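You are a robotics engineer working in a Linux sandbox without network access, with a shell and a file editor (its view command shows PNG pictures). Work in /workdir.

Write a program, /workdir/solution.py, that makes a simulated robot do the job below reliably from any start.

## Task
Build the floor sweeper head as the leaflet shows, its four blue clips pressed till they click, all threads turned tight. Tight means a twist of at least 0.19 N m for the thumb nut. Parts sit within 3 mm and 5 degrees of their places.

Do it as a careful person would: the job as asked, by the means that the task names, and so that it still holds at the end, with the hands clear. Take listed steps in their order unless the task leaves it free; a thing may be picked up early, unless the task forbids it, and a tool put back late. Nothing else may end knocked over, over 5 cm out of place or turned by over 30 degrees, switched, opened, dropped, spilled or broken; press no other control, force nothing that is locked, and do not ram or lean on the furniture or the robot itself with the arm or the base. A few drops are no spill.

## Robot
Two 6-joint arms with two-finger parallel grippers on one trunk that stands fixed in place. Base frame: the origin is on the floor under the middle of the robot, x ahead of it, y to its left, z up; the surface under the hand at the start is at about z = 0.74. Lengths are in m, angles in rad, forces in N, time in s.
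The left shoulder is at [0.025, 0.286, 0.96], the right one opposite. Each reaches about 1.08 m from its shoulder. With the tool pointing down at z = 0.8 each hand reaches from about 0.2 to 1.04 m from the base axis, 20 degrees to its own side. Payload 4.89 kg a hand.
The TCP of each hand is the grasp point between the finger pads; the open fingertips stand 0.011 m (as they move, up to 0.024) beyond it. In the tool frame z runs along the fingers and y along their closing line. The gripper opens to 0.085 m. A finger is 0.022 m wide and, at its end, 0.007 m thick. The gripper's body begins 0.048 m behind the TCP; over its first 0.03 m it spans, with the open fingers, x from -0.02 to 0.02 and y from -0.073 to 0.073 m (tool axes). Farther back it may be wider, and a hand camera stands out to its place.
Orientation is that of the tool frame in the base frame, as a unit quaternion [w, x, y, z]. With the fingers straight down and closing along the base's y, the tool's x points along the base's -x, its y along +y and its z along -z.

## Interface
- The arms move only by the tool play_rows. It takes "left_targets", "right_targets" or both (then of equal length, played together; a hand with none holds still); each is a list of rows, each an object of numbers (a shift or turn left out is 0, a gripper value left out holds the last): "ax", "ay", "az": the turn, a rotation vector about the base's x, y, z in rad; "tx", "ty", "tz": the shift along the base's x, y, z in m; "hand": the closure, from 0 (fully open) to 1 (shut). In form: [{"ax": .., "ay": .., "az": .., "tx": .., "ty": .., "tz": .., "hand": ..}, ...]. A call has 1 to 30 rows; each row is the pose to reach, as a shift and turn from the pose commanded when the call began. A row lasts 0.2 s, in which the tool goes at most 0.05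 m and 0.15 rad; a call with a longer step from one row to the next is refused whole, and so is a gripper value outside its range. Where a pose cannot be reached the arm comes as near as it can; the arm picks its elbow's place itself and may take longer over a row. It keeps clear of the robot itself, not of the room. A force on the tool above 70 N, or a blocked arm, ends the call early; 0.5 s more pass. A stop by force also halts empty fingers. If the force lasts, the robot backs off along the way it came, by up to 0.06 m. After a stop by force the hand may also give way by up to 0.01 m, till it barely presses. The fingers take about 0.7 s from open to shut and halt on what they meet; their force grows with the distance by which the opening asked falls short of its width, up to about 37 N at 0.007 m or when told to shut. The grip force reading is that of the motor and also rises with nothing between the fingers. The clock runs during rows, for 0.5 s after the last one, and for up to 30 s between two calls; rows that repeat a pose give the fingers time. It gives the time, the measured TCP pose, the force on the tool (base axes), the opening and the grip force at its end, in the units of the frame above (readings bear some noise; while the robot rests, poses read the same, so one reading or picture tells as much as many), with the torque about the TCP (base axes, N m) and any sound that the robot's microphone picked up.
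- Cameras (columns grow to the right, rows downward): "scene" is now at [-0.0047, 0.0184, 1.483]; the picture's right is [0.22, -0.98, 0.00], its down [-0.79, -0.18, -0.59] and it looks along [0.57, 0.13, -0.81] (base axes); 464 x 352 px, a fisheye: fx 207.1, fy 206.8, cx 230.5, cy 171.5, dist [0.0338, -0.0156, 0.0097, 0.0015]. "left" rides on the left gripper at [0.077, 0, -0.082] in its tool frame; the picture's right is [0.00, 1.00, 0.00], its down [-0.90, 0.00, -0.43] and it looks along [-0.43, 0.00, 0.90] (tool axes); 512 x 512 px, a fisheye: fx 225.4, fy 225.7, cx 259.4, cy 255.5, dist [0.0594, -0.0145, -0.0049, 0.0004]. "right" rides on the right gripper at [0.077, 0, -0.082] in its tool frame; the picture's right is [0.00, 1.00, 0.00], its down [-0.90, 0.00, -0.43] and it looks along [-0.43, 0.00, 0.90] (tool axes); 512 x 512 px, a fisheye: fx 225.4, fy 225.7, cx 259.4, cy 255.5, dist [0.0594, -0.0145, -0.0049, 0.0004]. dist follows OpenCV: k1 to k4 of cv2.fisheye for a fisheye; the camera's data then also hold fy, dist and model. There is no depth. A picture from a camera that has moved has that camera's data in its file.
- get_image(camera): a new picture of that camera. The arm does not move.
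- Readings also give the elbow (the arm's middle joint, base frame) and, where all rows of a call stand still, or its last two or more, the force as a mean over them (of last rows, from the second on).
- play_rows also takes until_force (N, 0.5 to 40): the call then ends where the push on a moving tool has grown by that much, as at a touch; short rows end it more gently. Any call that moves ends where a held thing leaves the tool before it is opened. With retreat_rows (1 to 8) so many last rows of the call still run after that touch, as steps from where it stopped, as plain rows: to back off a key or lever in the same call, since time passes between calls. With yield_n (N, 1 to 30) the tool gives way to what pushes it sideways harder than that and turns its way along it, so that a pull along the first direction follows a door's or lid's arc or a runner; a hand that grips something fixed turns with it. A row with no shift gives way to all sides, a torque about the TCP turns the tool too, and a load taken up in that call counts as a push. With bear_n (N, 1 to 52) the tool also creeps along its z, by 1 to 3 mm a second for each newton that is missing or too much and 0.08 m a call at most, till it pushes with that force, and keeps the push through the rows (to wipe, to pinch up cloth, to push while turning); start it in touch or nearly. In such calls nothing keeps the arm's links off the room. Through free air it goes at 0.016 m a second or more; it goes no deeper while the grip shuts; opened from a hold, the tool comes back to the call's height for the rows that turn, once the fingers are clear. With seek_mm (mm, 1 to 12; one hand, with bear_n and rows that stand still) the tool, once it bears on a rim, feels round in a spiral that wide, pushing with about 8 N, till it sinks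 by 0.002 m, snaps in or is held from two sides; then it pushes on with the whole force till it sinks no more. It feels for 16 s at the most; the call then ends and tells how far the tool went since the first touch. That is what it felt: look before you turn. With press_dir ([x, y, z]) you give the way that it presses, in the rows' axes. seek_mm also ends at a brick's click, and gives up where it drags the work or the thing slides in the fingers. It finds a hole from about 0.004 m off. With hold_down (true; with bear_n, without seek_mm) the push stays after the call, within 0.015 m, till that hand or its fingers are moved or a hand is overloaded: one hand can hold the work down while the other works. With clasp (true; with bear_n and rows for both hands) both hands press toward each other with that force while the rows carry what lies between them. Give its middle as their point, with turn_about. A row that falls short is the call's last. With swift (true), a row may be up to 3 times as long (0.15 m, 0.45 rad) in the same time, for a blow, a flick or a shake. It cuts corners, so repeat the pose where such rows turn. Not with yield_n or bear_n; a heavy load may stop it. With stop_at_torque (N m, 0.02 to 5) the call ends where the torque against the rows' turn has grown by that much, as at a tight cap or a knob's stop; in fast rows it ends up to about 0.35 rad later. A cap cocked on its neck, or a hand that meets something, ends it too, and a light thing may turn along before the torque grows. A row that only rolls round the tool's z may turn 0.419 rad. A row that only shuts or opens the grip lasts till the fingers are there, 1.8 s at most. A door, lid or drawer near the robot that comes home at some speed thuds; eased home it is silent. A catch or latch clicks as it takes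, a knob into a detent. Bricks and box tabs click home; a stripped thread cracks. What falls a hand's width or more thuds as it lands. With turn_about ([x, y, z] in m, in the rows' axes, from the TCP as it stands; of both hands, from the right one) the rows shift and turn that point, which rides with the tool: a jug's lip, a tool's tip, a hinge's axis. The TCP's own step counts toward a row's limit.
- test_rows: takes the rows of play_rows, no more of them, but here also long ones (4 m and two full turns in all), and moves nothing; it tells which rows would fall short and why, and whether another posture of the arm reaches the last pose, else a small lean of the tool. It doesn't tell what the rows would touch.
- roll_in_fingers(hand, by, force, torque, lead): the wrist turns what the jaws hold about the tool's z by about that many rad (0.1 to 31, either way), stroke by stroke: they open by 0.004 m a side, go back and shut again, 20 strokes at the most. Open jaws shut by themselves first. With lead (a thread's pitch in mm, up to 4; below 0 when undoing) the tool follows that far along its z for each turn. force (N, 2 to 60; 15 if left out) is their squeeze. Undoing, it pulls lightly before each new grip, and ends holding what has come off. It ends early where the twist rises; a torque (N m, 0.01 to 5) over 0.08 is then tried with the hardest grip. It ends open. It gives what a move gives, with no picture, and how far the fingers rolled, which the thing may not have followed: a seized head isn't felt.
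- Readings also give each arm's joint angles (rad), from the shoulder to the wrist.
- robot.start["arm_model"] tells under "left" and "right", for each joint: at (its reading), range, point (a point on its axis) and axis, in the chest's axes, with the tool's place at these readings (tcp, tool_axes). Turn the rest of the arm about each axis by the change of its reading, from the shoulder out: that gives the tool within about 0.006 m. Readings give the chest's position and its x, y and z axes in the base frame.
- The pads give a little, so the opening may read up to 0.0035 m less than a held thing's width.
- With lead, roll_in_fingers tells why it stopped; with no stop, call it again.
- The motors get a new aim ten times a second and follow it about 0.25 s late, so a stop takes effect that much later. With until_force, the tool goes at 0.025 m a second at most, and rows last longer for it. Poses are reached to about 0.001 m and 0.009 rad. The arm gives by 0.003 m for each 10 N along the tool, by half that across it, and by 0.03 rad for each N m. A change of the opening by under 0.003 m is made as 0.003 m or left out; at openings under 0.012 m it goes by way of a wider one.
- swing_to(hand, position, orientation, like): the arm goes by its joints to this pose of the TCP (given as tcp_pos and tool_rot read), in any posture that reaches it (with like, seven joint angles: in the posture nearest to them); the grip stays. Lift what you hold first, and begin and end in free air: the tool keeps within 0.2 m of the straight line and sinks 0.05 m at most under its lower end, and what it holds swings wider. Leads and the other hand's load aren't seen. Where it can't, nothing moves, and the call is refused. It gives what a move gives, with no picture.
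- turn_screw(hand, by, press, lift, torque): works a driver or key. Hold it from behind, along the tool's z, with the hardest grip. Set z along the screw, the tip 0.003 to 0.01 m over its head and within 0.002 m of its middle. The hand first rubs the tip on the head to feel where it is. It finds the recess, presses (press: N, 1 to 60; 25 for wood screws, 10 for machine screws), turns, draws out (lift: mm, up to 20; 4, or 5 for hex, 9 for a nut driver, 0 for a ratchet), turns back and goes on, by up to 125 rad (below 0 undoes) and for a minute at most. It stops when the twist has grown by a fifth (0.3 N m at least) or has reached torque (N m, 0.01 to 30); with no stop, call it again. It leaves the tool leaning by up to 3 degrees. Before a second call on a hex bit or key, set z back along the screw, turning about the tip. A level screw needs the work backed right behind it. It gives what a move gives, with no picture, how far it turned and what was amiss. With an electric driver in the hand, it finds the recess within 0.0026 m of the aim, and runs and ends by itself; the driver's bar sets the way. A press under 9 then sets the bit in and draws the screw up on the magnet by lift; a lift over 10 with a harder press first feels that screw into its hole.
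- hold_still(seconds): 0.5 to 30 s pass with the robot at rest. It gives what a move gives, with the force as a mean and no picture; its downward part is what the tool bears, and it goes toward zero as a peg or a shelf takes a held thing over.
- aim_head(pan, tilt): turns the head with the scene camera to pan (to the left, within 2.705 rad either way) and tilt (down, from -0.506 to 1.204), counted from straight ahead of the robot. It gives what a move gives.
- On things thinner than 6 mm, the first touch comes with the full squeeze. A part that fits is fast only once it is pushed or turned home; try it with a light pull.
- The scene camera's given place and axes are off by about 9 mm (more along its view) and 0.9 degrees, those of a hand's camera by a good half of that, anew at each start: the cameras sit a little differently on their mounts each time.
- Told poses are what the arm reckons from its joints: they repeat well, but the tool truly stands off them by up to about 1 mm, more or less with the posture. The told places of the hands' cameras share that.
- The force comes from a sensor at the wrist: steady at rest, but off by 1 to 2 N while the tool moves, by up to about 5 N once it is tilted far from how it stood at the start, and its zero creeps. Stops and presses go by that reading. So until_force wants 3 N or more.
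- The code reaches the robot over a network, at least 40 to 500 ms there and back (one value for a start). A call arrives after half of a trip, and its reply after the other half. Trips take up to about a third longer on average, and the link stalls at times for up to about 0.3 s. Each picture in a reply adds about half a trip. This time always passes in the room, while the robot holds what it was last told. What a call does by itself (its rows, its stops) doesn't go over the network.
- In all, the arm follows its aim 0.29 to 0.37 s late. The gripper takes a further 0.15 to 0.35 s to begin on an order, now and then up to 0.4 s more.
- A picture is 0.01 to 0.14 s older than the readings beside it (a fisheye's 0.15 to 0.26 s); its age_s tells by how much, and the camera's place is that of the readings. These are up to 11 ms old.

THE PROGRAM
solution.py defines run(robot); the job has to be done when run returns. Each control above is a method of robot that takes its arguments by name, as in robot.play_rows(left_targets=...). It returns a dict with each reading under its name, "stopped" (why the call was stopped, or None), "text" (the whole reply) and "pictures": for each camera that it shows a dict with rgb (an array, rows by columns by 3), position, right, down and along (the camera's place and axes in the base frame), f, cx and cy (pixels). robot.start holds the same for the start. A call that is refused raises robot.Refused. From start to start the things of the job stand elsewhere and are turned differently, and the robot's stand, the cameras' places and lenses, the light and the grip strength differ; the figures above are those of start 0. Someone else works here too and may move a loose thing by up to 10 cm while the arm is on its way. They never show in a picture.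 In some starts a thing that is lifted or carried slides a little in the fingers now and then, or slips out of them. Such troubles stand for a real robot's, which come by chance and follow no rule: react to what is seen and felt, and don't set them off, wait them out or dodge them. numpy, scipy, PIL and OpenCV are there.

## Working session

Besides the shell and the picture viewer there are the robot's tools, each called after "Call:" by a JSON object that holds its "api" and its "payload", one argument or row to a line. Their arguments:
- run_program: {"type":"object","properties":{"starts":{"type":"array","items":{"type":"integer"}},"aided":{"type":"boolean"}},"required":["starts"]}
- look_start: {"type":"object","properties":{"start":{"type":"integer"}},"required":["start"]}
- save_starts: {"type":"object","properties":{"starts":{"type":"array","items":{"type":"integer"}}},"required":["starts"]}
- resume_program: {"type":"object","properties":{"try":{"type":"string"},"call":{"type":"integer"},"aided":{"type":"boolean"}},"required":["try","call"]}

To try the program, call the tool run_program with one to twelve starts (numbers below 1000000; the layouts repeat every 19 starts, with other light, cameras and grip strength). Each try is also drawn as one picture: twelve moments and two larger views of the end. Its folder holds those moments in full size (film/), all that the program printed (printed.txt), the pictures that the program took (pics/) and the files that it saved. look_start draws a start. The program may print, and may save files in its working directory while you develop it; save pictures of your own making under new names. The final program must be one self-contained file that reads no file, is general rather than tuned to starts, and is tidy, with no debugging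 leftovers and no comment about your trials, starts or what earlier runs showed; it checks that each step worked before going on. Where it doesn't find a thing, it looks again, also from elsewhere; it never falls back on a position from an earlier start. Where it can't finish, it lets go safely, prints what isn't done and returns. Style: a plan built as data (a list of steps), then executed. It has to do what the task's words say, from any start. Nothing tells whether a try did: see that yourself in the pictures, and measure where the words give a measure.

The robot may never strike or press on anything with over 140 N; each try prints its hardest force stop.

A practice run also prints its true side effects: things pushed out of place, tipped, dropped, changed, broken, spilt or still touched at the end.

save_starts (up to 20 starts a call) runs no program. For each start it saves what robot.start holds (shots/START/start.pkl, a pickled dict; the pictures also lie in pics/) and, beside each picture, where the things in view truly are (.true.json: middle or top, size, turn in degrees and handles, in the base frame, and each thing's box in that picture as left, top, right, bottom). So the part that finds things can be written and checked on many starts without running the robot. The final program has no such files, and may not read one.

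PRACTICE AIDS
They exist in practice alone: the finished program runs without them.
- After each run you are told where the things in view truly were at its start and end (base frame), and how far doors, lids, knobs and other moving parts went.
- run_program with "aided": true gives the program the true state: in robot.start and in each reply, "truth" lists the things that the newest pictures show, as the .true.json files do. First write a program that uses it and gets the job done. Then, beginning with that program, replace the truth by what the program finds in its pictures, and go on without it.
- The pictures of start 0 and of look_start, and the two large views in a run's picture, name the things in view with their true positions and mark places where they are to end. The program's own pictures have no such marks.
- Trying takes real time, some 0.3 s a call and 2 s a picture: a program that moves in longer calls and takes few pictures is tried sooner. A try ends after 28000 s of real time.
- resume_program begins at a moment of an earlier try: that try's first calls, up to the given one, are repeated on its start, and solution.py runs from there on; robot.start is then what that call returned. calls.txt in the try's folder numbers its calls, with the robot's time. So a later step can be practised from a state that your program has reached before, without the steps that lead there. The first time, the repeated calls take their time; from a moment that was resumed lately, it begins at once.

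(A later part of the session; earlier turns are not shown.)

```bash
cd /workdir && cat src/55_find.py
```

```text
# ---------------------------------------------------------------- finding loose parts

PILE = 125 * MM  # how high over the board a dropped part may lie
ANY_TURNS = Rotation.from_quat(np.random.default_rng(0).normal(size=(800, 4))).as_matrix()


def table_white(views, chassis):
    """The colour cast of the table in front of the board in these views."""
    points = place(chassis, level_grid((-0.2, -0.14), (-0.2, 0.2), TABLE_Z, 0.01).reshape(-1, 3))
    colours = [view.sample(view.rgb, view.project(points)[None])[0][view.clear(points)] for view in views]
    return np.median(np.vstack(colours), 0) / WHITE_LEVEL


def resting(kind, rest):
    """The pose that rests the kind on z = 0 with its middle on the z axis."""
    turn = pose(turn=rest)
    return shifted(turn, -np.r_[place(turn, kind.shape.middle)[:2], lowest([(kind.shape, turn)])])


def squared(shape, T):
    """The pose T with the shape lying flat on a face, if it all but does."""
    axis = np.abs(T[2, :3]).argmax()
    turn = np.cross(T[:3, axis] * np.sign(T[2, axis]), Z)
    middle = place(T, shape.middle)
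    return pose(middle, turn) @ pose(-middle) @ T if norm(turn) * shape.radius < MM else T


@functools.lru_cache(maxsize=None)
def probes(kind):
    """Points inside the kind's shape, and points beside it."""
    shape = kind.shape
    shell, count = max(8 * MM, 0.12 * shape.radius), int(80 + shape.radius / MM)
    cloud = np.random.default_rng(0).uniform(shape.low - shell, shape.high + shell, (20000, 3))
    distance = shape.distance(cloud)
    return cloud[distance < 0][:count], cloud[(distance > 3 * MM) & (distance < shell)][:3 * count // 2]


def placements(kind, grid, filled, cell, levels):
    """(score, pose) for the flat placements of the kind that match the filled voxels best, the best first."""
    rim = int((1.2 * kind.shape.radius + 12 * MM) / cell) + 1
    padded = np.pad(filled, ((rim, rim), (rim, rim), (0, 2 * rim)), constant_values=0.0)
    strides, values = np.array(padded.strides) // padded.itemsize, padded.ravel()
    spots = np.argwhere(ndimage.maximum_filter(filled.max(2), 3) > 0.25)
    origins = ((spots + rim) @ strides[:2])[:, None]
    found = []
    for rest, level in itertools.product(kind.rests if len(spots) else (), levels):
        T = resting(kind, rest)
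        sweep = np.pi if rest in (UPRIGHT, ON_HEAD) else 2 * np.pi
        for yaw in np.arange(0, sweep, min(15 * DEG, 1.5 * cell / kind.shape.radius)):
            inside, beside = (place(pose(turn=Z * yaw) @ T, points) for points in probes(kind))
            inner, outer = (np.round((points + Z * (level - grid[0, 0, 0, 2])) / cell).astype(int)
                            for points in (inside, beside[beside[:, 2] > 0]))
            inner[:, 2], outer[:, 2] = inner[:, 2].clip(0), outer[:, 2].clip(0)
            scores = values[origins + inner @ strides].mean(1)
            good = np.flatnonzero(scores > 0.1)
            if len(good):
                scores = scores[good] - 0.6 * values[origins[good] + outer @ strides].mean(1)
                x, y, _ = grid[(*spots[good[scores.argmax()]], 0)]
                found.append((scores.max(), pose((x, y, level), Z * yaw) @ T))
    return sorted(found, key=lambda item: -item[0])


def distinct(shape, poses, apart, most):
    """The first of the poses at which the shape stands out so far from where it is at all earlier ones."""
    kept = []
    for T in poses:
        if len(kept) < most and all(shape.distance(place(inverse(P) @ T, shape.corners)).max() > apart for P in kept):
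            kept.append(T)
    return kept


class Outline:
    """The patch that a part makes in a view: `own` marks its pixels, `possible` all those that it may cover."""

    def __init__(self, view, own, possible, depth):
        self.view, self.depth = view, depth
        rim = np.argwhere(own & ~ndimage.binary_erosion(own))[:, ::-1]
        self.rim = rim[::len(rim) // 120 + 1]
        self.nearest = ndimage.distance_transform_edt(~possible, return_distances=False, return_indices=True)[::-1]

    def pulls(self, points):
        """What draws a part's edge points into the patch and out to its rim: points, slopes and lengths in pixels."""
        pixels, slopes = self.view.project_with_slopes(points)
        cells = np.clip(np.round(pixels), 0, len(self.depth) - 1).astype(int)
        columns, rows = cells.T
        seen = np.flatnonzero(norm(points - self.view.eye) < self.depth[rows, columns] + 3 * MM)
        closest = cKDTree(pixels).query(self.rim)[1]
        gaps = np.vstack([(self.nearest[:, rows, columns].T - cells)[seen], self.rim - pixels[closest]])
        index = np.r_[seen, closest]
        return points[index], np.einsum("kij,kj->ki", slopes[index], unit(gaps)), norm(gaps)


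def fit_outlines(outlines, shape, T):
    """Moves the pose T, from far off, till the shape covers the outlines; gives the misfit and the pose."""
    samples, damping = shape.points[::len(shape.points) // 200 + 1], firmness(3 * MM, 3 * MM / shape.radius)
    for scale in (16, 12, 12, 8, 8, 6, 6, 4, 4, 3, 3, 2, 2):
        pulls = [outline.pulls(place(T, samples)) for outline in outlines]
        points, slopes, gaps = (np.concatenate(each) for each in zip(*pulls))
        middle = place(T, shape.middle)
        rows, weights = np.hstack([slopes, np.cross(points - middle, slopes)]), 1 / (1 + (gaps / scale) ** 2)
        step = 1.5 * np.linalg.solve((rows.T * weights) @ rows + damping, (rows.T * weights) @ gaps)
        T = pose(middle + step[:3], step[3:]) @ pose(-middle) @ T
    return np.log1p((gaps / 2) ** 2).sum(), T


def fit_part(views, kind, guesses, others, prior):
    """The best fit of a part's edges: from the guesses, slid lengthwise or turned over."""
    shape = kind.shape
    middle = place(guesses[0], shape.middle)
    others = [(solid, T) for solid, T in others if solid.distance(place(inverse(T), middle)[None])[0] < 0.15]

    def best(starts, reaches=(5, 4, 3, 2, 1.5, 1.5)):
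        fits = [fit_edges(views, shape, T, prior, others, reaches) for T in starts]
        LAST.append(sorted([(round(f.evidence), round(f.support, 2), int(np.abs(f.pose[2, :3]).argmax() * np.sign(f.pose[2,2]+0.5))) for f in fits])[::-1])  # DEV
        return max(fits, key=lambda fit: fit.evidence)

    fit, size = best(guesses), shape.high - shape.low
    for axis in np.eye(3)[size > 0.1]:
        slid = best([fit.pose @ pose(axis * far * MM) for far in range(-55, 56, 5)], (2.5,))
        fit = best([fit.pose, slid.pose])
    turns = [pose(shape.middle, turn * np.pi / 2) @ pose(-shape.middle) for turn in (0 * X, X, 2 * X, -X, Y, -Y)]
    twins = [fit.pose @ turn for turn in turns if np.allclose(np.abs(turn[:3, :3]) @ size, size, atol=4.5 * MM)]
    return best(twins) if len(kind.rests) > 1 else fit


Sighting = collections.namedtuple("Sighting", "thing quality weight")


class Search:
    """Finds parts in a set of views, each against what is already known to be there."""

    def __init__(self, views, board, known):
        self.views, self.board = views, board
        self.solids = [(LEAFLET, board), (HOLDERS, board)]
        self.depths = [view.depth(self.solids) for view in views]
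        self.explained = [np.zeros(view.rgb.shape[:2], bool) for view in views]
        self.backdrops = [self.backdrop(view) for view in views]
        for thing in known:
            self.add(thing)

    def backdrop(self, view):
        """Where the picture shows the leaflet, or the even white of the table, softly shaded at most."""
        light = view.shades[1]
        board = cv2.erode((view.depth([(BOARD, self.board)]) < 1).astype(np.uint8), np.ones((5, 5)))
        white = ((view.shades[0] == PALETTE.index(WHITE)) & (light > 0.5)).astype(np.float32)
        white = cv2.erode(white, np.ones((3, 3)))
        smooth = cv2.GaussianBlur(light * white, (0, 0), 3) / (cv2.GaussianBlur(white, (0, 0), 3) + 1e-6)
        rough = cv2.GaussianBlur(np.abs(light / (smooth + 1e-6) - 1) * white, (0, 0), 2)
        return (board == 0) & (light > 0.5) & (rough < 0.02) | (view.depth([(LEAFLET, self.board)], 4 * MM) < 1)

    def add(self, thing):
        self.solids.append(thing.solid)
        for view, depth, explained in zip(self.views, self.depths, self.explained):
            own = view.depth([thing.solid], 1.5 * MM)
            explained[own < depth - 8 * MM] = False
            explained |= (own < np.minimum(1, depth + 8 * MM)) & view.shows(thing.kind)
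            np.minimum(depth, own, out=depth)

    def votes(self, kind, i):
        """For each pixel of a view: 1 where it may show a new part of the kind, -1 where it cannot, else 0."""
        new = self.views[i].shows(kind) & ~self.explained[i] & ~(self.backdrops[i] & (kind.colour == WHITE))
        return np.where(self.views[i].shows(kind, 0.55), new, -1).astype(np.float32)

    def filled(self, kind, voxels):
        """For each voxel, how far the views that see it agree that it has the kind's colour, from -1 to 1."""
        total, weights = 0.0, 0.3
        flat = voxels.reshape(len(voxels), -1, 3)
        for i, view in enumerate(self.views):
            if norm(flat[::4, ::4] - view.eye).min() < 0.42:
                pixels, distance = view.project(flat), norm(flat - view.eye)
                weight = view.sample(view.open_area, pixels) * (distance < view.sample(self.depths[i], pixels))
                weight *= (0.25 / distance) ** 3
                total, weights = total + weight * view.sample(self.votes(kind, i), pixels), weights + weight
        return np.broadcast_to(total / weights, flat.shape[:2]).reshape(voxels.shape[:-1])

    def match(self, kind, poses):
        """For each pose, how well the kind's colour fills the part there and stays out of its surroundings."""
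        inside, beside = (self.filled(kind, np.array([place(T, points) for T in poses])) for points in probes(kind))
        return inside.mean(1) - 0.6 * beside.mean(1)

    def voxels(self, x, y, z, cell):
        heights = self.board[2, 3] + np.arange(*z, cell)
        return np.stack([level_grid(x, y, height, cell) for height in heights], 2)

    def best_views(self, shape, T):
        """The indices of the nearest views that show the shape at T."""
        middle, outline = place(T, shape.middle), place(T, shape.points[::9])
        merits = [view.clear(outline, self.solids).mean() / norm(view.eye - middle) ** 2 for view in self.views]
        return [i for i in np.argsort(merits)[::-1][:4] if merits[i] > 0.15 * max(merits)]

    def patches(self, kind, x, y, top):
        """Ranges of x and y round the patches of the kind's colour, up to this height over the board."""
        cell = 5 * MM
        grid = level_grid(x, y, self.board[2, 3], cell)
        layers = (self.filled(kind, grid + Z * height) for height in np.arange(TABLE_Z + 7 * MM, top, 2 * cell))
        hits = functools.reduce(np.maximum, layers) > 0.25
        labels, _ = ndimage.label(ndimage.binary_dilation(hits, iterations=2))
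        rim = np.array([-0.3, 0.3]) * kind.shape.radius
        return [(grid[piece][[0, -1], 0, 0] + rim, grid[piece][0, [0, -1], 1] + rim)
                for piece in ndimage.find_objects(labels) if hits[piece].sum() * cell >= kind.shape.radius]

    def fit_from(self, kind, guesses, prior):
        views = [self.views[i] for i in self.best_views(kind.shape, guesses[0])]
        return fit_part(views, kind, guesses, self.solids, prior)

    def lying_flat(self, kind, x, y):
        """Fits of a part that lies flat on the table or the board, for the likeliest spots within the ranges."""
        shape, cell = kind.shape, 6 * MM if kind is SWEEPER_HOOD else 2.5 * MM
        top = max(highest([(shape, resting(kind, rest))]) for rest in kind.rests)
        grid = self.voxels(x, y, (TABLE_Z + MM, top + 9 * MM), cell)
        filled = self.filled(kind, grid).copy()
        for _ in range(3):
            ranked = placements(kind, grid, filled, cell, self.board[2, 3] + np.array([TABLE_Z, 0]))
            if not ranked or ranked[0][0] < 0.45:
                return
            best, first = ranked[0]
            near = [T for score, T in ranked if score > 0.7 * best
                    and norm(place(T, shape.middle) - place(first, shape.middle)) < 0.6 * shape.radius + 5 * MM]
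            guesses = [T for axis in np.vstack([np.eye(3), -np.eye(3)])
                       for T in distinct(shape, [T for T in near if T[2, :3] @ axis > 0.5], 3 * MM, 5)]
            yield self.fit_from(kind, [first] + guesses, firmness((5 * MM, 5 * MM, MM), (2 * DEG, 2 * DEG, 8 * DEG)))
            filled[shape.distance(place(inverse(first), grid.reshape(-1, 3))).reshape(filled.shape) < 2 * cell] = 0

    def lying_anyhow(self, kind, x, y):
        """Fits of a part in any pose, for the largest lumps of its colour within the ranges."""
        shape, cell = kind.shape, 7 * MM if kind is SWEEPER_HOOD else 4 * MM
        grid = self.voxels(x, y, (TABLE_Z + 2 * MM, PILE + shape.radius / 2), cell)
        labels, _ = ndimage.label(self.filled(kind, grid) > 0.45)
        sizes = np.bincount(labels.ravel())[1:]
        for lump in np.argsort(-sizes)[:3]:
            cloud = grid[labels == lump + 1]
            if len(cloud) * cell ** 3 < 0.15 * np.prod(shape.high - shape.low) / 2:
                return
            starts = [pose(cloud.mean(0), turn) @ pose(-shape.middle) for turn in ANY_TURNS]
            starts = [starts[i] for i in np.argsort(-self.match(kind, starts))[:24]]
            outlines = [self.outline(kind, i, cloud) for i in self.best_views(shape, starts[0])]
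            if outlines:
                rough = sorted((fit_outlines(outlines, shape, T) for T in starts), key=lambda fit: fit[0])
                yield self.fit_from(kind, distinct(shape, [T for _, T in rough], 2 * MM, 8), firmness(4 * MM, 8 * DEG))

    def outline(self, kind, i, cloud):
        view, votes = self.views[i], self.votes(kind, i)
        pieces, _ = ndimage.label(ndimage.binary_opening((votes > 0) & (view.open_area > 0), np.ones((3, 3))))
        columns, rows = np.clip(view.project(cloud), 0, len(pieces) - 1).astype(int).T
        own = np.isin(pieces, pieces[rows, columns]) & (pieces > 0)
        return Outline(view, own, (votes >= 0) | (view.open_area == 0), self.depths[i])

    def likely(self, kind, fits):
        """The first of the fits that colours and edges bear out and that rests on what is there, in a list."""
        for fit in fits:
            thing, match = Thing(kind, squared(kind.shape, fit.pose)), self.match(kind, [fit.pose])[0]
            LOG.append((kind.name, round(float(match), 2), LAST[-1][:3], thing.pose, round(fit.support, 2)))  # DEV
            beneath = self.solids[2:] + [(TABLE, self.board)], self.solids + [(BOARD, self.board), (TABLE, self.board)]
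            rests = clearance([thing.solid], beneath[0]) > -3 * MM and clearance([thing.solid], beneath[1]) < 6 * MM
            if rests and fit.support > 0.3 and match * fit.support > 0.22:
                return [Sighting(thing, match * fit.support, match * fit.evidence)]
        return []

    def sightings(self, kind, x, y, anyhow):
        """The likeliest part within the ranges, in a list."""
        found = self.likely(kind, self.lying_flat(kind, x, y))
        if found and found[0].quality > (0.45 if anyhow else 0.28):
            return found
        found += self.likely(kind, self.lying_anyhow(kind, x, y)) if anyhow else []
        return sorted(found, key=lambda sighting: sighting.weight)[-1:] if anyhow else []

    def find(self, kind, number, x, y, anyhow=False):
        """Up to number parts of the kind within the ranges of x and y; they count as known from then on."""
        patches = self.patches(kind, x, y, PILE if anyhow else 19 * MM)
        sightings, found = [self.sightings(kind, *patch, anyhow) for patch in patches], []
        while len(found) < number and any(sightings):
            found.append(max(sum(sightings, []), key=lambda sighting: sighting.quality).thing)
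            self.add(found[-1])
            for i, patch in enumerate(patches if len(found) < number else ()):
                if any(norm(one.thing.middle - found[-1].middle) < 2 * kind.shape.radius for one in sightings[i]):
                    sightings[i] = self.sightings(kind, *patch, anyhow)
        return found

    def around(self, kind, spot, reach, guess=None):
        """The part of the kind within reach of the spot, in any pose, or None; guess is where it was last seen."""
        span = np.array([-1, 1]) * (reach + kind.shape.radius)
        found = [] if guess is None else self.likely(kind, [self.fit_from(kind, [guess], firmness(3 * MM, 4 * DEG))])
        for patch in self.patches(kind, spot[0] + span, spot[1] + span, PILE):
            found += self.sightings(kind, *patch, anyhow=not any(one.quality > 0.45 for one in found))
        return max(found, key=lambda sighting: sighting.weight).thing if found else None
LOG = []  # DEV
LAST = []  # DEV
```

```bash
cd /workdir && cat src/60_plan.py src/65_steps.py
```

```text
# ---------------------------------------------------------------- what stands on the bench, and how to grip it

class Bench:
    """The board, the chassis, the parts fitted to it (by step) and the loose ones, as far as they are known."""

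    def __init__(self, board):
        self.board, self.chassis = board, Thing(BASE, board)
        self.fitted, self.loose = {}, []
        self.inspected = None  # the arm and the thing that it has just looked at
        self.doubts = []  # tool poses at which a grip has failed
        self.reviewed = False  # whether the fitted parts have been looked over since the last one went on
        self.dropped = set()  # the kinds of part of which one has slipped from the fingers

    def things(self, *without):
        return [thing for thing in (self.chassis, *self.fitted.values(), *self.loose) if thing not in without]

    def solids(self, *without):
        fixtures = [(shape, self.board) for shape in (TABLE, BOARD, HOLDERS, LEAFLET)]
        return fixtures + [thing.solid for thing in self.things(*without)]

    def missing(self, kind):
        return kind.number - sum(thing.kind is kind for thing in self.things())

    def strays(self):
        """The loose things that lie on the chassis."""
        return [thing for thing in self.loose
                if np.abs(place(inverse(self.chassis.pose), thing.middle)[:2]).max() < 0.1]

    def seat(self, step, yaw=0.0, height=0.0):
        return self.chassis.pose @ pose(np.array(step.seat) * MM + Z * height, Z * yaw)

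    def fit(self, step, thing):
        self.loose.remove(thing)
        self.fitted[step], self.doubts, self.reviewed = Thing(step.kind, self.seat(step)), [], False

    def correct(self, chassis):
        """Takes the chassis, with all that is fitted to it, to stand level at this pose."""
        change = pose(chassis[:3, 3], heading(chassis) * Z) @ inverse(self.chassis.pose)
        for thing in (self.chassis, *self.fitted.values()):
            thing.pose = change @ thing.pose

    @property
    def free_height(self):
        """The height above which nothing stands but the leaflet, even if a dropped part lies on top of the rest."""
        unseen = max((kind.shape.radius for kind in self.dropped if self.missing(kind)), default=0.0)
        return highest([thing.solid for thing in self.things()]) + 13 * MM + 0.6 * unseen


@dataclass(eq=False)
class Grasp:
    """The tool's pose in the frame of a kind of part, the width between the fingers, and what speaks against it."""
    kind: Kind
    tool: np.ndarray
    width: float
    cost: float

    @property
    def opening(self):
        return max(self.width + 4 * MM, 12 * MM)

    def own_room(self):
        return self.room(np.eye(4), [(self.kind.shape, np.eye(4))])

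    def room(self, T, solids):
        """The clearance of the slightly opened gripper when it takes this grasp of a part at T."""
        return clearance([(gripper(self.opening), T @ self.tool)], solids, 5 * MM)


@functools.lru_cache(maxsize=None)
def grasps(kind):
    """Every way of gripping the kind at its sites, from all round the closing line and at a few depths."""
    found = []
    for rank, (line, point, width) in enumerate(kind.sites):
        line, point, width = np.array(line, float), np.array(point) * MM, width * MM
        first = -Z if abs(line @ Z) < 0.5 else X
        for angle, side, back in itertools.product(np.arange(0, 360, 10) * DEG, (1, -1), (0, 2, 4, 6)):
            along = Rotation.from_rotvec(line * angle).apply(first)
            axes = np.column_stack([np.cross(side * line, along), side * line, along])
            tool = pose(point - along * (tip_reach(width) + (back - 2.5) * MM), axes)
            found.append(Grasp(kind, tool, width, 0.1 * rank + back))
    return found


def slant(T):
    """The angle between the tool's fingers and straight down."""
    return np.pi - tilt(T)


def fitting_grasps(kind, steepest=1 * DEG):
    """The grasps from above that can put the kind on its seat."""
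    return [grasp for grasp in grasps(kind) if slant(grasp.tool) < steepest and grasp.own_room > MM]


def crowding(gap):
    """What it costs to have so little clearance."""
    return np.interp(gap / MM, (0.0, 0.5, 1.5, 3.0, 5.0), (np.inf, 6.0, 1.5, 0.5, 0.0))


def strain(arm, *poses):
    """What it costs the arm to take these poses, and others a hand's breadth above them."""
    joints = [arm.linkage.joints(shifted(T, Z * rise)) for T in poses for rise in (0, 0.1)]
    if any(j is None for j in joints):
        return np.inf
    return max(0.3 * abs(j[5]) + 2 * max(0.0, 0.7 - j[2]) + max(0.0, abs(j[4] - np.pi / 2) - 0.6) for j in joints)


# ---------------------------------------------------------------- choosing the next move

DETOUR = 6.0


@dataclass
class Move:
    """An arm takes a thing by a grasp. It may hand it to the other arm, which takes a second grasp of it at a
    meeting pose. Then the thing goes on its seat, turned by yaw, or else to a place on the board."""
    cost: float
    arm: Arm
    thing: Thing
    grasp: Grasp
    yaw: float = 0.0
    place: np.ndarray = None
    second: Grasp = None
    meeting: np.ndarray = None


def cheapest(moves):
    return min((move for move in moves if move and np.isfinite(move.cost)), key=lambda move: move.cost, default=None)


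def takings(bench, arms, thing, choices, solids):
    """The moves by which an arm can take the thing where it lies with one of these grasps, the cheapest first."""
    moves = []
    for grasp in choices:
        T = thing.pose @ grasp.tool
        if slant(T) > 56 * DEG or abs(T[2, 1]) > 0.65 or grasp.own_room < MM:
            continue
        extras = [strain(arm, T) - 1.5 * arm.side * (T[1, 3] - bench.board[1, 3]) - 2 * (bench.inspected == (arm, thing))
                  for arm in arms]
        if np.isfinite(min(extras)):
            doubt = sum(np.abs(between(T, failed) / np.repeat((4 * MM, 15 * DEG), 3)).max() < 1 for failed in bench.doubts)
            cost = grasp.cost + crowding(grasp.room(thing.pose, solids)) + 4 * doubt + 8 * T[2, 1] ** 2
            moves += [Move(cost + extra, arm, thing, grasp) for arm, extra in zip(arms, extras)]
    return sorted((move for move in moves if np.isfinite(move.cost)), key=lambda move: move.cost)


def seating(bench, arm, grasp, step, solids):
    """The cost and the yaw of the best way round in which the arm can seat a part that it holds by this grasp."""
    options = [(np.inf, 0.0)]
    for yaw in np.arange(step.ways) * 2 * np.pi / step.ways:
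        target = bench.seat(step, yaw, (step.drop + step.proud) * MM)
        cost = strain(arm, target @ grasp.tool) + 6 * slant(grasp.tool)
        if np.isfinite(cost):
            options.append((cost + crowding(grasp.room(target, solids)), yaw))
    return min(options)


def direct_move(bench, arms, thing, step, solids):
    """The best way of taking the thing straight to its seat."""
    best = None
    for steepest in (1 * DEG, 31 * DEG):
        for move in takings(bench, arms, thing, fitting_grasps(thing.kind, steepest), solids):
            if best is None or move.cost < best.cost:
                more, yaw = seating(bench, move.arm, move.grasp, step, solids)
                best = cheapest([best, replace(move, cost=move.cost + more, yaw=yaw)])
        if best:
            break
    return best


def meeting(giver, first, second):
    """The cost and the part's pose at which the two hands best hold it by these grasps, each from its own side."""
    across, centre = unit(first.tool[:3, 2] - second.tool[:3, 2]), (first.tool[:3, 3] + second.tool[:3, 3]) / 2
    options = [(np.inf, None)]
    for yaw in np.array([0, -20, 20, -40, 40]) * DEG:
        line = -giver.side * np.array([-np.sin(yaw), np.cos(yaw), 0])
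        lined_up = Rotation.align_vectors([line], [across])[0]
        for spin, x in itertools.product(np.arange(0, 360, 15) * DEG, (0.48, 0.6)):
            turn = (Rotation.from_rotvec(line * spin) * lined_up).as_matrix()
            T = pose(np.array([x, 0.0, 1.02]) - turn @ centre, turn)
            giving, taking = T @ first.tool, T @ second.tool
            steepest = max(slant(giving), slant(taking))
            if steepest < 95 * DEG:
                cost = strain(giver, giving, backed(giving, 0.1)) + steepest
                if np.isfinite(cost):
                    options.append((cost + strain(giver.partner, taking, backed(taking, 0.1)), T))
    return min(options, key=lambda option: option[0])


def handover_move(bench, arms, thing, step, solids):
    """The best way of getting a long thing that lies on its side or head to its seat, by way of the other hand."""
    if thing.kind.shape.radius < 50 * MM or tilt(thing.pose) < 45 * DEG:
        return None
    seats = {(arm, grasp): seating(bench, arm.partner, grasp, step, solids)
             for arm in arms for grasp in fitting_grasps(thing.kind) if grasp.cost < 2}
    pairs = []
    for move in takings(bench, arms, thing, grasps(thing.kind), solids):
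        lean = 3 * slant(thing.pose @ move.grasp.tool)
        pairs += [replace(move, cost=DETOUR + move.cost + lean + second.cost + cost, second=second, yaw=yaw)
                  for (arm, second), (cost, yaw) in seats.items() if arm is move.arm and np.isfinite(cost)]
    found = []
    for move in sorted(pairs, key=lambda move: move.cost)[:400]:
        apart = clearance(*([(gripper(grasp.opening + 8 * MM), grasp.tool)] for grasp in (move.grasp, move.second)))
        if apart > 10 * MM and len(found) < 8:
            cost, T = meeting(move.arm, move.grasp, move.second)
            found += [replace(move, cost=move.cost + cost / 2, meeting=T)] * bool(np.isfinite(cost))
    return cheapest(found)


def resting_poses(grasp):
    """The rests in which a part held by this grasp can be set down, the most upright first."""
    rests = [resting(grasp.kind, rest) @ pose(turn=half * Z) for rest in grasp.kind.rests for half in (0, np.pi)]
    level = [T for T in rests if slant(T @ grasp.tool) < 52 * DEG and abs((T @ grasp.tool)[2, 1]) < 0.05]
    return sorted(level, key=tilt)


def free_place(bench, arm, grasp, rest, solids):
    """A pose on the board, with room all round, at which the arm can set a part down in this rest."""
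    shape = grasp.kind.shape
    spots = level_grid((-0.08, 0.19), (-0.39, 0.4), 0.0, 0.03).reshape(-1, 3)
    points = place(bench.board, spots + 3 * MM * Z)
    free = np.min([solid.distance(place(inverse(T), points)) for solid, T in solids[2:]], 0)
    merit = np.minimum(free, shape.radius + 0.05) - 0.06 * norm(spots - (-0.03, 0.15 * arm.side, 0))
    for spot in spots[np.argsort(-merit)[:30]]:
        turned = [pose(spot, Z * yaw) @ rest for yaw in np.arange(0, 360, 30) * DEG]
        on_board = [bench.board @ T for T in turned if BOARD.distance(place(T, shape.corners) * (1, 1, 0) - 5 * MM * Z).max() < -4 * MM]
        costs = [strain(arm, T @ grasp.tool) for T in on_board]
        for T in (on_board[i] for i in np.argsort(costs) if np.isfinite(costs[i])):
            if clearance([(shape, T)], solids[2:]) > 12 * MM and grasp.room(T, solids[2:]) > 4 * MM and grasp.room(T, solids[:2]) > MM:
                return T
    return None


def side_move(bench, arms, thing, solids):
    """The best way of setting the thing down at a free place, as nearly upright as one grasp can get it."""
    options = []
    for move in takings(bench, arms, thing, grasps(thing.kind), solids):
        for rest in resting_poses(move.grasp)[:1]:
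            floor = crowding(move.grasp.room(rest, [(TABLE, pose(-TABLE_Z * Z))]) - 0.5 * MM)
            lean = max(slant(T @ move.grasp.tool) for T in (thing.pose, rest))
            options += [(round(tilt(rest)), DETOUR + move.cost + floor + lean, move, rest)] * bool(np.isfinite(floor))
    for _, cost, move, rest in sorted(options, key=lambda option: option[:2])[:10]:
        spot = free_place(bench, move.arm, move.grasp, rest, solids)
        if spot is not None:
            return replace(move, cost=cost, place=spot)
    return None


def own_move(bench, arms, thing, step, solids):
    """The best move of the thing itself: to its seat, by one hand or two, or else to a better place and rest."""
    move = direct_move(bench, arms, thing, step, solids) or handover_move(bench, arms, thing, step, solids)
    if move is None or move.cost > DETOUR + 2 and move.second is None:
        aside = side_move(bench, arms, thing, solids)
        onward = aside and direct_move(bench, arms, Thing(thing.kind, aside.place), step, solids)
        move = cheapest([move, aside and replace(aside, cost=aside.cost + (onward.cost if onward else DETOUR))])
    return move


def clearing_move(bench, arms, thing, step):
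    """The best way of taking a loose neighbour away that hampers the thing."""
    gaps = {other: clearance([thing.solid], [other.solid], 0.05) for other in bench.loose if other is not thing}
    moves = []
    for other in sorted((other for other in gaps if gaps[other] < 0.045), key=gaps.get)[:3]:
        aside = side_move(bench, arms, other, bench.solids(other))
        if aside:
            onward = own_move(bench, arms, thing, step, bench.solids(thing, other))
            moves.append(replace(aside, cost=aside.cost + (onward.cost if onward else 5 * DETOUR + gaps[other] / MM)))
    return cheapest(moves)


def next_move(bench, arms, step):
    """The best move toward doing the step; what lies on the chassis comes first."""
    strays = bench.strays()
    things = [thing for thing in strays or bench.loose if thing.kind is step.kind]
    if strays and not things:
        return cheapest(side_move(bench, arms, thing, bench.solids(thing)) for thing in strays)
    move = cheapest(direct_move(bench, arms, thing, step, bench.solids(thing)) for thing in things)
    if move is None or move.cost > DETOUR + 2:
        move = cheapest(own_move(bench, arms, thing, step, bench.solids(thing)) for thing in things)
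    if move is None or move.cost > DETOUR + 2:
        move = cheapest([move] + [clearing_move(bench, arms, thing, step) for thing in things])
    return move


# ---------------------------------------------------------------- the plan

@dataclass(eq=False)
class Step:
    """One part to be fitted. All in mm: seat is its place in the chassis's frame; entry is how far above the seat it
    first meets what takes it, drop how far above the seat it is let go, and proud how far above the seat it comes
    to rest before its finish. It fits in so many ways round, and it may cover what was fitted before."""
    kind: Kind
    seat: tuple
    entry: float
    drop: float = 0.0
    proud: float = 0.0
    finish: str = None
    ways: int = 2
    covers: bool = False

    def __str__(self):
        return f"{self.kind.name} at x {self.seat[0]:g}, y {self.seat[1]:g} mm on the chassis"


CORNERS = [(x, y) for y in (80, -80) for x in (27.25, -27.25)]
PLAN = ([Step(BEARING_BLOCK, (x, y, 4), entry=10) for x, y in CORNERS]
        + [Step(BRUSH_ROLLER, (x, 0, 1.4), entry=14) for x in (27.25, -27.25)]
        + [Step(BEARING_CLIP, (x, y, 23.3), entry=7, proud=1.2, finish="click") for x, y in CORNERS]
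        + [Step(ROLLER_COMB, (x, 0, 4), entry=10, drop=6.5) for x in (53.3, -53.3)]
        + [Step(DUST_BOX, (x, 0, 4), entry=9) for x in (78.85, -78.85)]
        + [Step(SWEEPER_HOOD, (0, 0, 4.3), entry=78, covers=True), Step(POLE_BRACKET, (0, 0, 61.5), entry=21)]
        + [Step(THUMB_NUT, (0, y, 69.7), entry=13, proud=6.3, finish="screw", ways=8) for y in (55, -55)])

CLICK_FORCES = (28, 36)  # N
TIGHT = 0.28  # N m
MOST_TROUBLES, MOST_MOVES = 8, 24  # for each step
```

```bash
cd /workdir && cat src/70_job.py src/90_run.py
```

```text
# ---------------------------------------------------------------- getting about, and looking round

class Scout:
    """The two arms over the bench: how they travel and what they see there."""

    def __init__(self, robot):
        readings = dict(robot.start)
        self.arms = left, right = [Arm(robot, readings, name) for name in ("left", "right")]
        left.partner, right.partner = right, left
        self.bench = None
        self.shifts = itertools.cycle((0.04, -0.03, 0.0))

    def above(self, arm, T, gap=None):
        """The tool pose T, raised till the hand and what it holds are clear of everything on the bench."""
        free = self.bench.free_height if self.bench else BENCH_Z + 0.12
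        return shifted(T, Z * max(0.0, free - lowest(arm.solids(T, gap))))

    def travel(self, arm, T, gap=None):
        """Takes the hand to T over everything on the bench, and round the leaflet and the other hand."""
        obstacles = arm.partner.solids(arm.partner.pose) + ([(LEAFLET, self.bench.board)] if self.bench else [])
        least = 0.6 * min(clearance(arm.solids(P), obstacles) for P in (arm.aim, T)) - MM
        raised = functools.partial(self.above, arm)
        for pull in (0 * X, -0.08 * X, 0.12 * arm.side * Y, -0.16 * X):
            stops = [arm.aim] + [shifted(raised(P), pull) for P in (arm.aim, T) if pull.any()] + [T]
            legs = [arm.route(A, B, raised) for A, B in itertools.pairwise(stops)]
            if all(legs) and all(clearance(arm.solids(P), obstacles) >= least for leg in legs for P in leg):
                return arm.follow(sum(legs, []), gap)
        raise Trouble(f"there is no free way for the {arm.name} hand")

    def park(self, arm):
        spot = upright_tool((0.42, 0.5 * arm.side, 1.0))
        if norm(arm.aim[:3, 3] - spot[:3, 3]) > 0.02:
            self.travel(arm, spot)

    def go(self, arm, T, gap=None):
        self.park(arm.partner)
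        self.travel(arm, T, gap)

    def lookout(self, arm, point, yaws, rise=0.0):
        """A tool pose over the point, at the first of these yaws that the arm can take, or as near as it can get."""
        toward = unit((arm.base - point) * (1, 1, 0))
        for back, yaw in itertools.product(np.arange(0, 0.4, 0.02), yaws):
            T = shifted(self.above(arm, upright_tool(point + back * toward, yaw), FULL_GAP), Z * rise)
            if arm.reaches(T) and clearance(arm.solids(T, FULL_GAP), [(LEAFLET, self.bench.board)]) > 10 * MM:
                return T
        raise Trouble(f"the {arm.name} hand cannot look there")

    def view_from(self, arm, T):
        self.go(arm, T, FULL_GAP)
        return arm.look()

    def views_of(self, arm, point, yaw):
        """Pictures of a place from two sides, the last with the tool over it at this yaw."""
        aside = np.copysign(80 * DEG, -np.sin(yaw))
        return [self.view_from(arm, self.lookout(arm, point, yaws)) for yaws in ((yaw + aside, yaw - aside), (yaw, 0.0))]

    def sweep(self, arm, shift=0.0):
        """Pictures of the arm's half of the table."""
        board = self.bench.board
        spots = ((0.16, 0.06), (0.16, 0.24), (0.14, 0.42), (0.02, 0.44), (0.02, 0.28), (0.02, 0.14))
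        points = [place(board, (x - 2 * max(shift, 0), (y + shift) * arm.side, 0)) for x, y in spots]
        return [self.view_from(arm, self.lookout(arm, point, [heading(board)], 0.06)) for point in points]

    def spot_chassis(self):
        """Roughly where the chassis is."""
        for arm, x, y in zip(itertools.cycle(self.arms), (0.62, 0.66, 0.72, 0.52, 0.6), (0.1, -0.05, 0.2, -0.2, 0.35)):
            fit = find_chassis(self.view_from(arm, upright_tool((x, y, 1.0))))
            if fit.support > 0.3:
                return np.r_[fit.pose[:2, 3], BENCH_Z]
        raise Trouble("the chassis is not to be seen")

    def calibrate(self, arm, centre):
        """Learns from the chassis how the hand's camera sits and tints; gives the chassis's pose."""
        ahead = unit((centre - arm.base) * (1, 1, 0))
        for height in (0.14, 0.17, 0.2):
            spot, bearing = centre - 0.03 * ahead + height * Z, np.arctan2(ahead[1], ahead[0])
            poses = [upright_tool(spot, bearing + yaw * DEG, pitch * DEG)
                     for yaw, pitch in ((0, 0), (-95, 0), (-40, 30), (40, 30), (95, 0))]
            views = [self.view_from(arm, T) for T in poses if arm.reaches(T)]
            mount, chassis, support = calibration(views) if len(views) > 2 else (None, None, 0.0)
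            if support > 0.3:
                arm.mount, arm.white = mount, table_white(views, chassis)
                return chassis
        raise Trouble(f"the {arm.name} camera does not make out the chassis")

    def get_bearings(self):
        """Finds the chassis, calibrates the cameras on it, and finds the loose parts."""
        centre, views = self.spot_chassis(), []
        for arm in self.arms:
            chassis = self.calibrate(arm, centre)
            self.bench = Bench(nudged(chassis, between(chassis, self.bench.board) / 2) if self.bench else chassis)
            views += self.sweep(arm)
        self.survey(views)

    def survey(self, views):
        """Finds all loose parts anew: first those that lie flat, then any that lie on something."""
        bench = self.bench
        KEEP_VIEWS("survey", views, bench)
        bench.loose, bench.inspected = [], None
        search = Search(views, bench.board, bench.things())
        x, y, _ = bench.board[:3, 3]
        for anyhow, kind in itertools.product((False, True), LARGEST_FIRST):
            if bench.missing(kind):
                bench.loose += search.find(kind, bench.missing(kind), (x - 0.3, x + 0.33), (y - 0.62, y + 0.62), anyhow)
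        TRACE("found", [(t.kind.name.split()[-1], show(t.middle), round(tilt(t.pose) / DEG)) for t in bench.loose])

    def measure(self, views, thing, shift=(1.5 * MM, 1.5 * MM, MM)):
        """Fits a thing that should be where it is thought to be."""
        shape, others = thing.kind.shape, self.bench.solids(thing)[3:]
        fit = fit_edges(views, shape, thing.pose, firmness(shift, 3 * DEG), others, (4, 3, 2, 1.5, 1.5))
        TRACE("measure", thing.kind.name, show(between(thing.pose, fit.pose)), round(fit.support, 2), fit.count)
        KEEP("measure", views[-1], [(thing.kind, fit.pose)])
        return fit

    def stands(self, views, thing, least=0.35):
        """Whether colour and edges show the thing at its pose; None if too little of that place is in sight."""
        coloured, seen, whole = sum(view.tally(thing, self.bench.solids(thing)[3:]) for view in views)
        if seen <= 0.25 * whole:
            return None
        fit = self.measure(views, thing)
        TRACE("   colour", round(coloured / seen, 2), "seen", round(seen / whole, 2))
        return bool(coloured > 0.4 * seen and fit.support > least and Thing(thing.kind, fit.pose).fills(thing.pose))

    def review(self, views):
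        """Strikes off the fitted parts that have left their seats."""
        for step, thing in list(self.bench.fitted.items()):
            if not step.finish and self.stands(views, thing, 0.2) is False:
                print(f"The {step} has left its seat.")
                del self.bench.fitted[step]

    def look_again(self, step):
        """Takes stock of the whole bench, from other places than the last time; the step may have done itself."""
        views, shift = [], next(self.shifts)
        for arm in self.arms:
            near = self.views_of(arm, self.bench.chassis.middle, -arm.side * 80 * DEG)
            views += near + self.sweep(arm, shift)
        self.review(near)
        if not step.finish and self.stands(near, seated := Thing(step.kind, self.bench.seat(step)), 0.45):
            self.bench.fitted[step] = seated
        self.survey(views)

    def inspect(self, arm, thing, yaw=0.0):
        """Looks at a loose thing closely and corrects its pose; it may have been moved, or be gone."""
        bench, spot = self.bench, thing.middle
        views = self.views_of(arm, spot, yaw)
        KEEP_VIEWS("inspect", views, bench)
        search = Search(views, bench.board, bench.things(thing))
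        found = search.around(thing.kind, spot, 0.02, thing.pose) or search.around(thing.kind, spot, 0.12)
        if not found:
            KEEP("gone", views[0], [(thing.kind, thing.pose)]); KEEP("gone2", views[1], [(thing.kind, thing.pose)])
            bench.loose.remove(thing)
            raise Trouble(f"a {thing.kind.name} is no longer where it was")
        TRACE("inspect", thing.kind.name, "moved", show(found.middle - spot), "tilt", round(tilt(found.pose) / DEG), *[(l[1], l[4], l[2]) for l in LOG if l[3] is found.pose])
        KEEP("found", views[1], [(thing.kind, found.pose)])
        thing.pose = found.pose
        bench.inspected = (arm, thing) if norm(found.middle - spot) < 25 * MM else None

    def look_for(self, arm, kind, spot):
        """Looks for a part that has slipped from the fingers near this spot, and at what it may have hit."""
        bench, views = self.bench, self.views_of(arm, spot, 0.0)
        KEEP_VIEWS("lost", views, bench)
        found = Search(views, bench.board, bench.things()).around(kind, spot, 0.12)
        TRACE("look for", kind.name, "at", show(spot), "found", found and (show(found.middle), round(tilt(found.pose) / DEG), *[(l[1], l[4], l[2]) for l in LOG if l[3] is found.pose]))
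        found and KEEP("found", views[1], [(kind, found.pose)])  # DEV
        bench.loose += [found] if found else []
        self.review(views)

    def sight_chassis(self, view, others=()):
        """Corrects the pose of the chassis, which has some play in its stops, if enough of it shows."""
        bench = self.bench
        others = bench.solids(bench.chassis)[4:] + list(others)
        prior = firmness((1.5 * MM, 1.5 * MM, 0.4 * MM), (0.1 * DEG, 0.1 * DEG, 0.3 * DEG))
        fit = fit_edges([view], CHASSIS, bench.chassis.pose, prior, others, (3, 2, 1.5, 1.5), bench.board)
        TRACE("   chassis", show(between(bench.board, fit.pose)), round(fit.support, 2), fit.count)
        if fit.support > 0.3 and fit.count > 150:
            bench.correct(fit.pose)

    def sight(self, arm, slide):
        """Corrects the pose of the held part, which may have slid so far, and the chassis's; tells whether it could."""
        view, tool, shape = arm.look(), arm.pose, arm.held.kind.shape
        pads, start = place(tool, 20 * MM * Z), arm.carried.pose
        sure = np.array([(shape.radius / 0.05) ** 2, 0.3, 0.3]) * MM
        down = np.abs(tool[2, :3]) * (1, 0, 1)

        def fit_from(T, reaches, slide=slide):
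            axes, lever = tool[:3, :3], T[:3, 3] - pads
            spread = np.block([[axes, np.cross(axes.T, lever).T], [np.zeros((3, 3)), axes]])
            play = np.linalg.inv(firmness(sure + slide * down, (0.3 * DEG, slide / (50 * MM), 0.3 * DEG)))
            return fit_edges([view], shape, T, np.linalg.inv(spread @ play @ spread.T), (), reaches)

        fit, slid = fit_from(start, (5, 3, 2, 1.5, 1.5), 0.5 * MM), fit_from(start, (8, 5, 3, 2, 1.5, 1.5))
        TRACE("   tight", show(between(arm.held.pose, inverse(tool) @ fit.pose)), round(fit.support, 2), fit.count, " loose", show(between(arm.held.pose, inverse(tool) @ slid.pose)), round(slid.support, 2), slid.count)
        fit = slid if slid.support * slid.count > 1.1 * fit.support * fit.count else fit
        if fit.support < 0.33:
            starts = [pose(pads - sink * MM * Z, tool[:3, 1] * angle * DEG) @ pose(-pads) @ start
                      for sink in (0, 4, 8, 12) for angle in range(-30, 31, 6)]
            rough = max((fit_from(T, (4, 2)) for T in starts), key=lambda fit: fit.evidence)
            other = fit_from(rough.pose, (3, 2, 1.5, 1.5))
            TRACE("   wide", show(between(fit.pose, other.pose)), round(fit.support, 2), fit.count, round(other.support, 2), other.count)
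            fit = other if other.support * other.count > 1.25 * fit.support * fit.count else fit
        TRACE("sight", show(between(arm.held.pose, inverse(tool) @ fit.pose)), round(fit.support, 2), fit.count)
        KEEP("sight", view, [(arm.held.kind, fit.pose)], tool=tool, gap=arm.gap)
        if fit.support > 0.2:
            arm.held.pose = inverse(tool) @ fit.pose
            if norm(tool[:3, 3] - self.bench.chassis.middle) < 0.17:
                self.sight_chassis(view, [(shape, fit.pose)])
        return fit.support > 0.2


# ---------------------------------------------------------------- doing the job

class Job(Scout):
    """Carries out a plan, step by step."""

    def __init__(self, robot):
        super().__init__(robot)
        self.origin = None  # where the part in hand was taken from

    def pick(self, arm, thing, grasp):
        bench, T, self.origin = self.bench, thing.pose @ grasp.tool, thing.pose
        spare = min(grasp.room(thing.pose, bench.solids(thing)[2:]), grasp.own_room + 3 * MM)
        gap = grasp.opening + np.clip(spare - 1.5 * MM, 0, 3.5 * MM) * (1 if grasp.width < 5 * MM else 2)
        up = unit(Z - T[2, 1] * T[:3, 1])
        near = shifted(T, 35 * MM * up)
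        bench.doubts.append(T)
        bench.inspected = None
        self.go(arm, self.above(arm, near, gap), gap)
        if up[2] < 0.999 and arm.feel(near) or arm.feel(T) and norm(between(arm.pose, T)[:3]) > 1.5 * MM:
            raise Trouble(f"the fingers met something on the way to a {thing.kind.name}")
        arm.take(thing, grasp)
        stray = thing in bench.strays()
        bench.loose.remove(thing)
        if stray and arm.feel(near, 6.0):
            bench.loose.append(arm.release())
            raise Trouble(f"the {thing.kind.name} does not come loose")
        bench.doubts.pop()

    def let_go(self, arm):
        """Leaves the held part where it is and rises; gives the part."""
        thing = arm.release()
        self.bench.loose.append(thing)
        arm.move(self.above(arm, arm.aim))
        return thing

    def set_down(self, arm, spot):
        self.go(arm, self.above(arm, spot @ inverse(arm.held.pose)))
        self.sight(arm, 4 * MM)
        arm.feel(shifted(spot, -6 * MM * Z) @ inverse(arm.held.pose))
        self.let_go(arm)

    def hand_over(self, giver, meeting, grasp):
        taker = giver.partner
        self.go(giver, meeting @ inverse(giver.held.pose))
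        if not self.sight(giver, 4 * MM):
            raise Trouble(f"the {giver.held.kind.name} is not in the fingers as it was")
        thing = giver.carried
        self.travel(taker, backed(thing.pose @ grasp.tool, 0.1), grasp.opening + 8 * MM)
        taker.move(backed(thing.pose @ grasp.tool, 0.035))
        view = taker.look()
        fit = fit_edges([view], thing.kind.shape, thing.pose, firmness(1.5 * MM, DEG), giver.solids(giver.pose)[:1])
        TRACE("handover", show(between(thing.pose, fit.pose)), round(fit.support, 2), fit.count)
        KEEP("handover", view, [(thing.kind, fit.pose)])
        if fit.support > 0.3:
            thing.pose = fit.pose
        taker.move(backed(thing.pose @ grasp.tool, 0.025))
        if taker.feel(thing.pose @ grasp.tool):
            raise Trouble(f"the {taker.name} hand met something on the way to the {thing.kind.name}")
        taker.take(thing, grasp)
        giver.release()
        giver.move(backed(giver.aim, 0.1))

    def seat(self, arm, step, yaw):
        """Brings the held part down on its seat."""
        name, goal = step.kind.name, (step.drop + step.proud) * MM
        hover, enough = (step.entry + 4) * MM, goal + min(2.5 * MM, (step.entry * MM - goal) / 2)

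        def tool_at(height):
            return self.bench.seat(step, yaw, height) @ inverse(arm.held.pose)

        def too_high():
            TRACE("   height", show(between(self.bench.seat(step, yaw), arm.carried.pose)), arm.readings[arm.name + "_force"])
            return arm.carried.pose[2, 3] > self.bench.seat(step, yaw, enough)[2, 3]

        self.go(arm, self.above(arm, tool_at(hover)))
        if not self.sight(arm, 4 * MM):
            raise Trouble(f"the {name} is not in the fingers as it was")
        for _ in range(2):
            if arm.feel(tool_at(hover)):
                raise Trouble(f"the {name} met something above its seat")
            arm.settle()
            self.sight(arm, 1.5 * MM)
            arm.feel(tool_at(hover - MM))
            if not arm.feel(tool_at(goal if step.drop else goal - 3 * MM), 5.0) or not too_high():
                return
            for options in ({}, {"seek_mm": 3}):
                arm.press(9, rows=2, **options)
                if not too_high():
                    return
        raise Trouble(f"the {name} does not go into its seat")

    def confirm(self, arm, thing, seat):
        """Makes sure that the part that has just been let go is where it should be."""
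        thing.pose = seat
        arm.grip(FULL_GAP)
        if not self.stands([arm.look()], thing):
            self.inspect(arm, thing, tool_yaw(arm.aim))
            if not thing.fills(seat):
                raise Trouble(f"the {thing.kind.name} does not sit in its place")

    def click(self, arm, step, clip, _):
        """Presses on a clip with the shut fingertips till it snaps."""
        T = upright_tool(np.r_[clip.middle[:2], highest([clip.solid]) + tip_reach(0.0)], tool_yaw(arm.aim))
        arm.move(self.above(arm, T, 0.0), 0.0)
        arm.move(shifted(T, 8 * MM * Z))
        arm.feel(shifted(T, -4 * MM * Z))
        for force in CLICK_FORCES:
            if "snap" not in arm.sounds:
                arm.press(force)
                TRACE("pressed", force, show(between(T, arm.pose)), arm.sounds)
        arm.move(self.above(arm, arm.aim))
        if "snap" not in arm.sounds:
            raise Trouble("the clip did not click")

    def screw(self, arm, step, nut, axis):
        """Runs a nut down its stud till it is tight; one that binds on the way is taken off again."""
        bench, width, yaw, turned = self.bench, 25.6 * MM, tool_yaw(arm.aim), 0.0

        def reach_for(base):
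            T = upright_tool((*axis[:2], base + 3 * MM + tip_reach(width)), yaw)
            self.go(arm, self.above(arm, T), width + 10 * MM)
            if arm.feel(T):
                raise Trouble("the fingers met something on the way to the nut")

        for _ in range(3):
            reach_for(nut.pose[2, 3])
            stopped, limit = "", turned + 2 * np.pi * (nut.pose[2, 3] - bench.seat(step)[2, 3] + 2 * MM) / MM
            while not stopped and turned < limit:
                more, stopped = arm.roll(min(25.0, limit - turned + 0.2), TIGHT)
                turned += more
                TRACE("rolled", round(turned, 1), stopped, show(arm.pose))
            arm.move(self.above(arm, arm.aim), FULL_GAP)
            nut.pose = shifted(nut.pose, Z * max(-turned / (2 * np.pi) * MM, bench.seat(step)[2, 3] - nut.pose[2, 3]))
            nut.pose = self.measure([arm.look()], nut, (0.2 * MM, 0.2 * MM, 4 * MM)).pose
            if "torque asked for" in stopped:
                if nut.fills(bench.seat(step)):
                    return
                break
        reach_for(nut.pose[2, 3])
        arm.roll(-min(31.0, turned + 3), 2 * TIGHT)
        nut.pose = bench.seat(step, height=step.proud * MM)
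        raise Trouble("the nut did not run down tight")

    def advance(self, step):
        """Makes the next move toward the step: a close look, the moving of a part, or the fitting itself."""
        bench = self.bench
        for thing in bench.loose:
            if thing.kind is step.kind and not step.finish and thing.fills(bench.seat(step)):
                return bench.fit(step, thing)
        move = next_move(bench, self.arms, step)
        if move is None:
            raise Trouble(f"no {step.kind.name} is to be had")
        arm, thing = move.arm, move.thing
        if bench.inspected != (arm, thing):
            return self.inspect(arm, thing, tool_yaw(thing.pose @ move.grasp.tool))
        TRACE("move", arm.name, thing.kind.name, "cost", round(move.cost, 1), "grasp", move.grasp.width, move.grasp.cost, round(slant(thing.pose @ move.grasp.tool) / DEG), "at", show(thing.pose), "aside" * (move.place is not None), "handover" * bool(move.second))
        if step.covers and move.place is None and not bench.reviewed:
            bench.reviewed, bench.inspected = True, None
            return self.review(self.views_of(arm, bench.chassis.middle, -arm.side * 80 * DEG))
        self.pick(arm, thing, move.grasp)
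        if move.place is not None:
            return self.set_down(arm, move.place)
        if move.second:
            self.hand_over(arm, move.meeting, move.second)
            arm = arm.partner
        arm.sounds = ""
        self.seat(arm, step, move.yaw)
        thing = self.let_go(arm)
        axis = thing.middle
        self.confirm(arm, thing, bench.seat(step, move.yaw, step.proud * MM))
        if step.finish:
            getattr(self, step.finish)(arm, step, thing, axis)
        bench.fit(step, thing)

    def free_hands(self):
        """Gets both hands empty and clear of the bench; gives what slipped out of them, and about where."""
        lost = []
        for arm in sorted(self.arms, key=lambda arm: bool(arm.held)):
            if arm.held and not arm.spans(arm.grasp.width):
                thing = arm.release()
                back = (self.origin[:3, 3] - thing.middle) * (1, 1, 0)
                spot = thing.middle + unit(back) * min(norm(back), 0.07)
                lost.append((arm, thing.kind, np.r_[spot[:2], BENCH_Z]))
                self.bench.dropped.add(thing.kind)
            elif not arm.held and arm.gap < FULL_GAP - 5 * MM:
                arm.release()
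            if clearance(arm.solids(arm.pose), arm.partner.solids(arm.partner.pose), 0.05) < 0.05 and not arm.held:
                arm.feel(backed(arm.aim, 0.1), 10.0)
            raised = self.above(arm, arm.aim)
            if raised[2, 3] > arm.aim[2, 3] + MM and arm.feel(raised, 10.0) and arm.held:
                self.let_go(arm)
            arm.settle()
        for arm in self.arms:
            if arm.held:
                rests = resting_poses(arm.grasp)
                spots = (free_place(self.bench, arm, arm.grasp, rest, self.bench.solids()) for rest in rests)
                self.set_down(arm, next((spot for spot in spots if spot is not None), self.origin))
        return lost

    def recover(self, step, thorough):
        for arm, kind, spot in self.free_hands():
            self.look_for(arm, kind, spot)
        if thorough or self.bench.missing(step.kind):
            self.look_again(step)

    def withdraw(self):
        """Leaves the bench with empty hands."""
        for action in [self.free_hands] * bool(self.bench) + [functools.partial(self.park, arm) for arm in self.arms]:
            try:
                action()
            except Trouble as trouble:
                print(f"While withdrawing, {trouble}.")

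    def carry_out(self, plan):
        """Works at the first step of the plan that is not done, till all are."""
        moves, troubles, shaken = collections.Counter(), collections.Counter(), False
        while step := next((step for step in plan if step not in self.bench.fitted), None):
            if moves[step] == MOST_MOVES or troubles[step] == MOST_TROUBLES:
                raise Trouble(f"the {step} could not be fitted")
            moves[step] += 1
            try:
                if shaken:
                    self.recover(step, troubles[step] % 2 == 0)
                else:
                    CHECKPOINT(self, plan.index(step), moves[step])
                    self.advance(step)
                shaken = False
            except Trouble as trouble:
                print(f"{step}: {trouble}.")
                troubles[step] += 1
                shaken = True


def run(robot):
    job = Job(robot)
    try:
        job.get_bearings()
        job.carry_out(PLAN)
    except Trouble as trouble:
        print(f"Giving up: {trouble}.")
    finally:
        job.withdraw()
    undone = [step for step in PLAN if not job.bench or step not in job.bench.fitted]
    for step in undone:
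        print(f"Not done: {step}.")
    if not undone:
        print("The sweeper head is built.")
```

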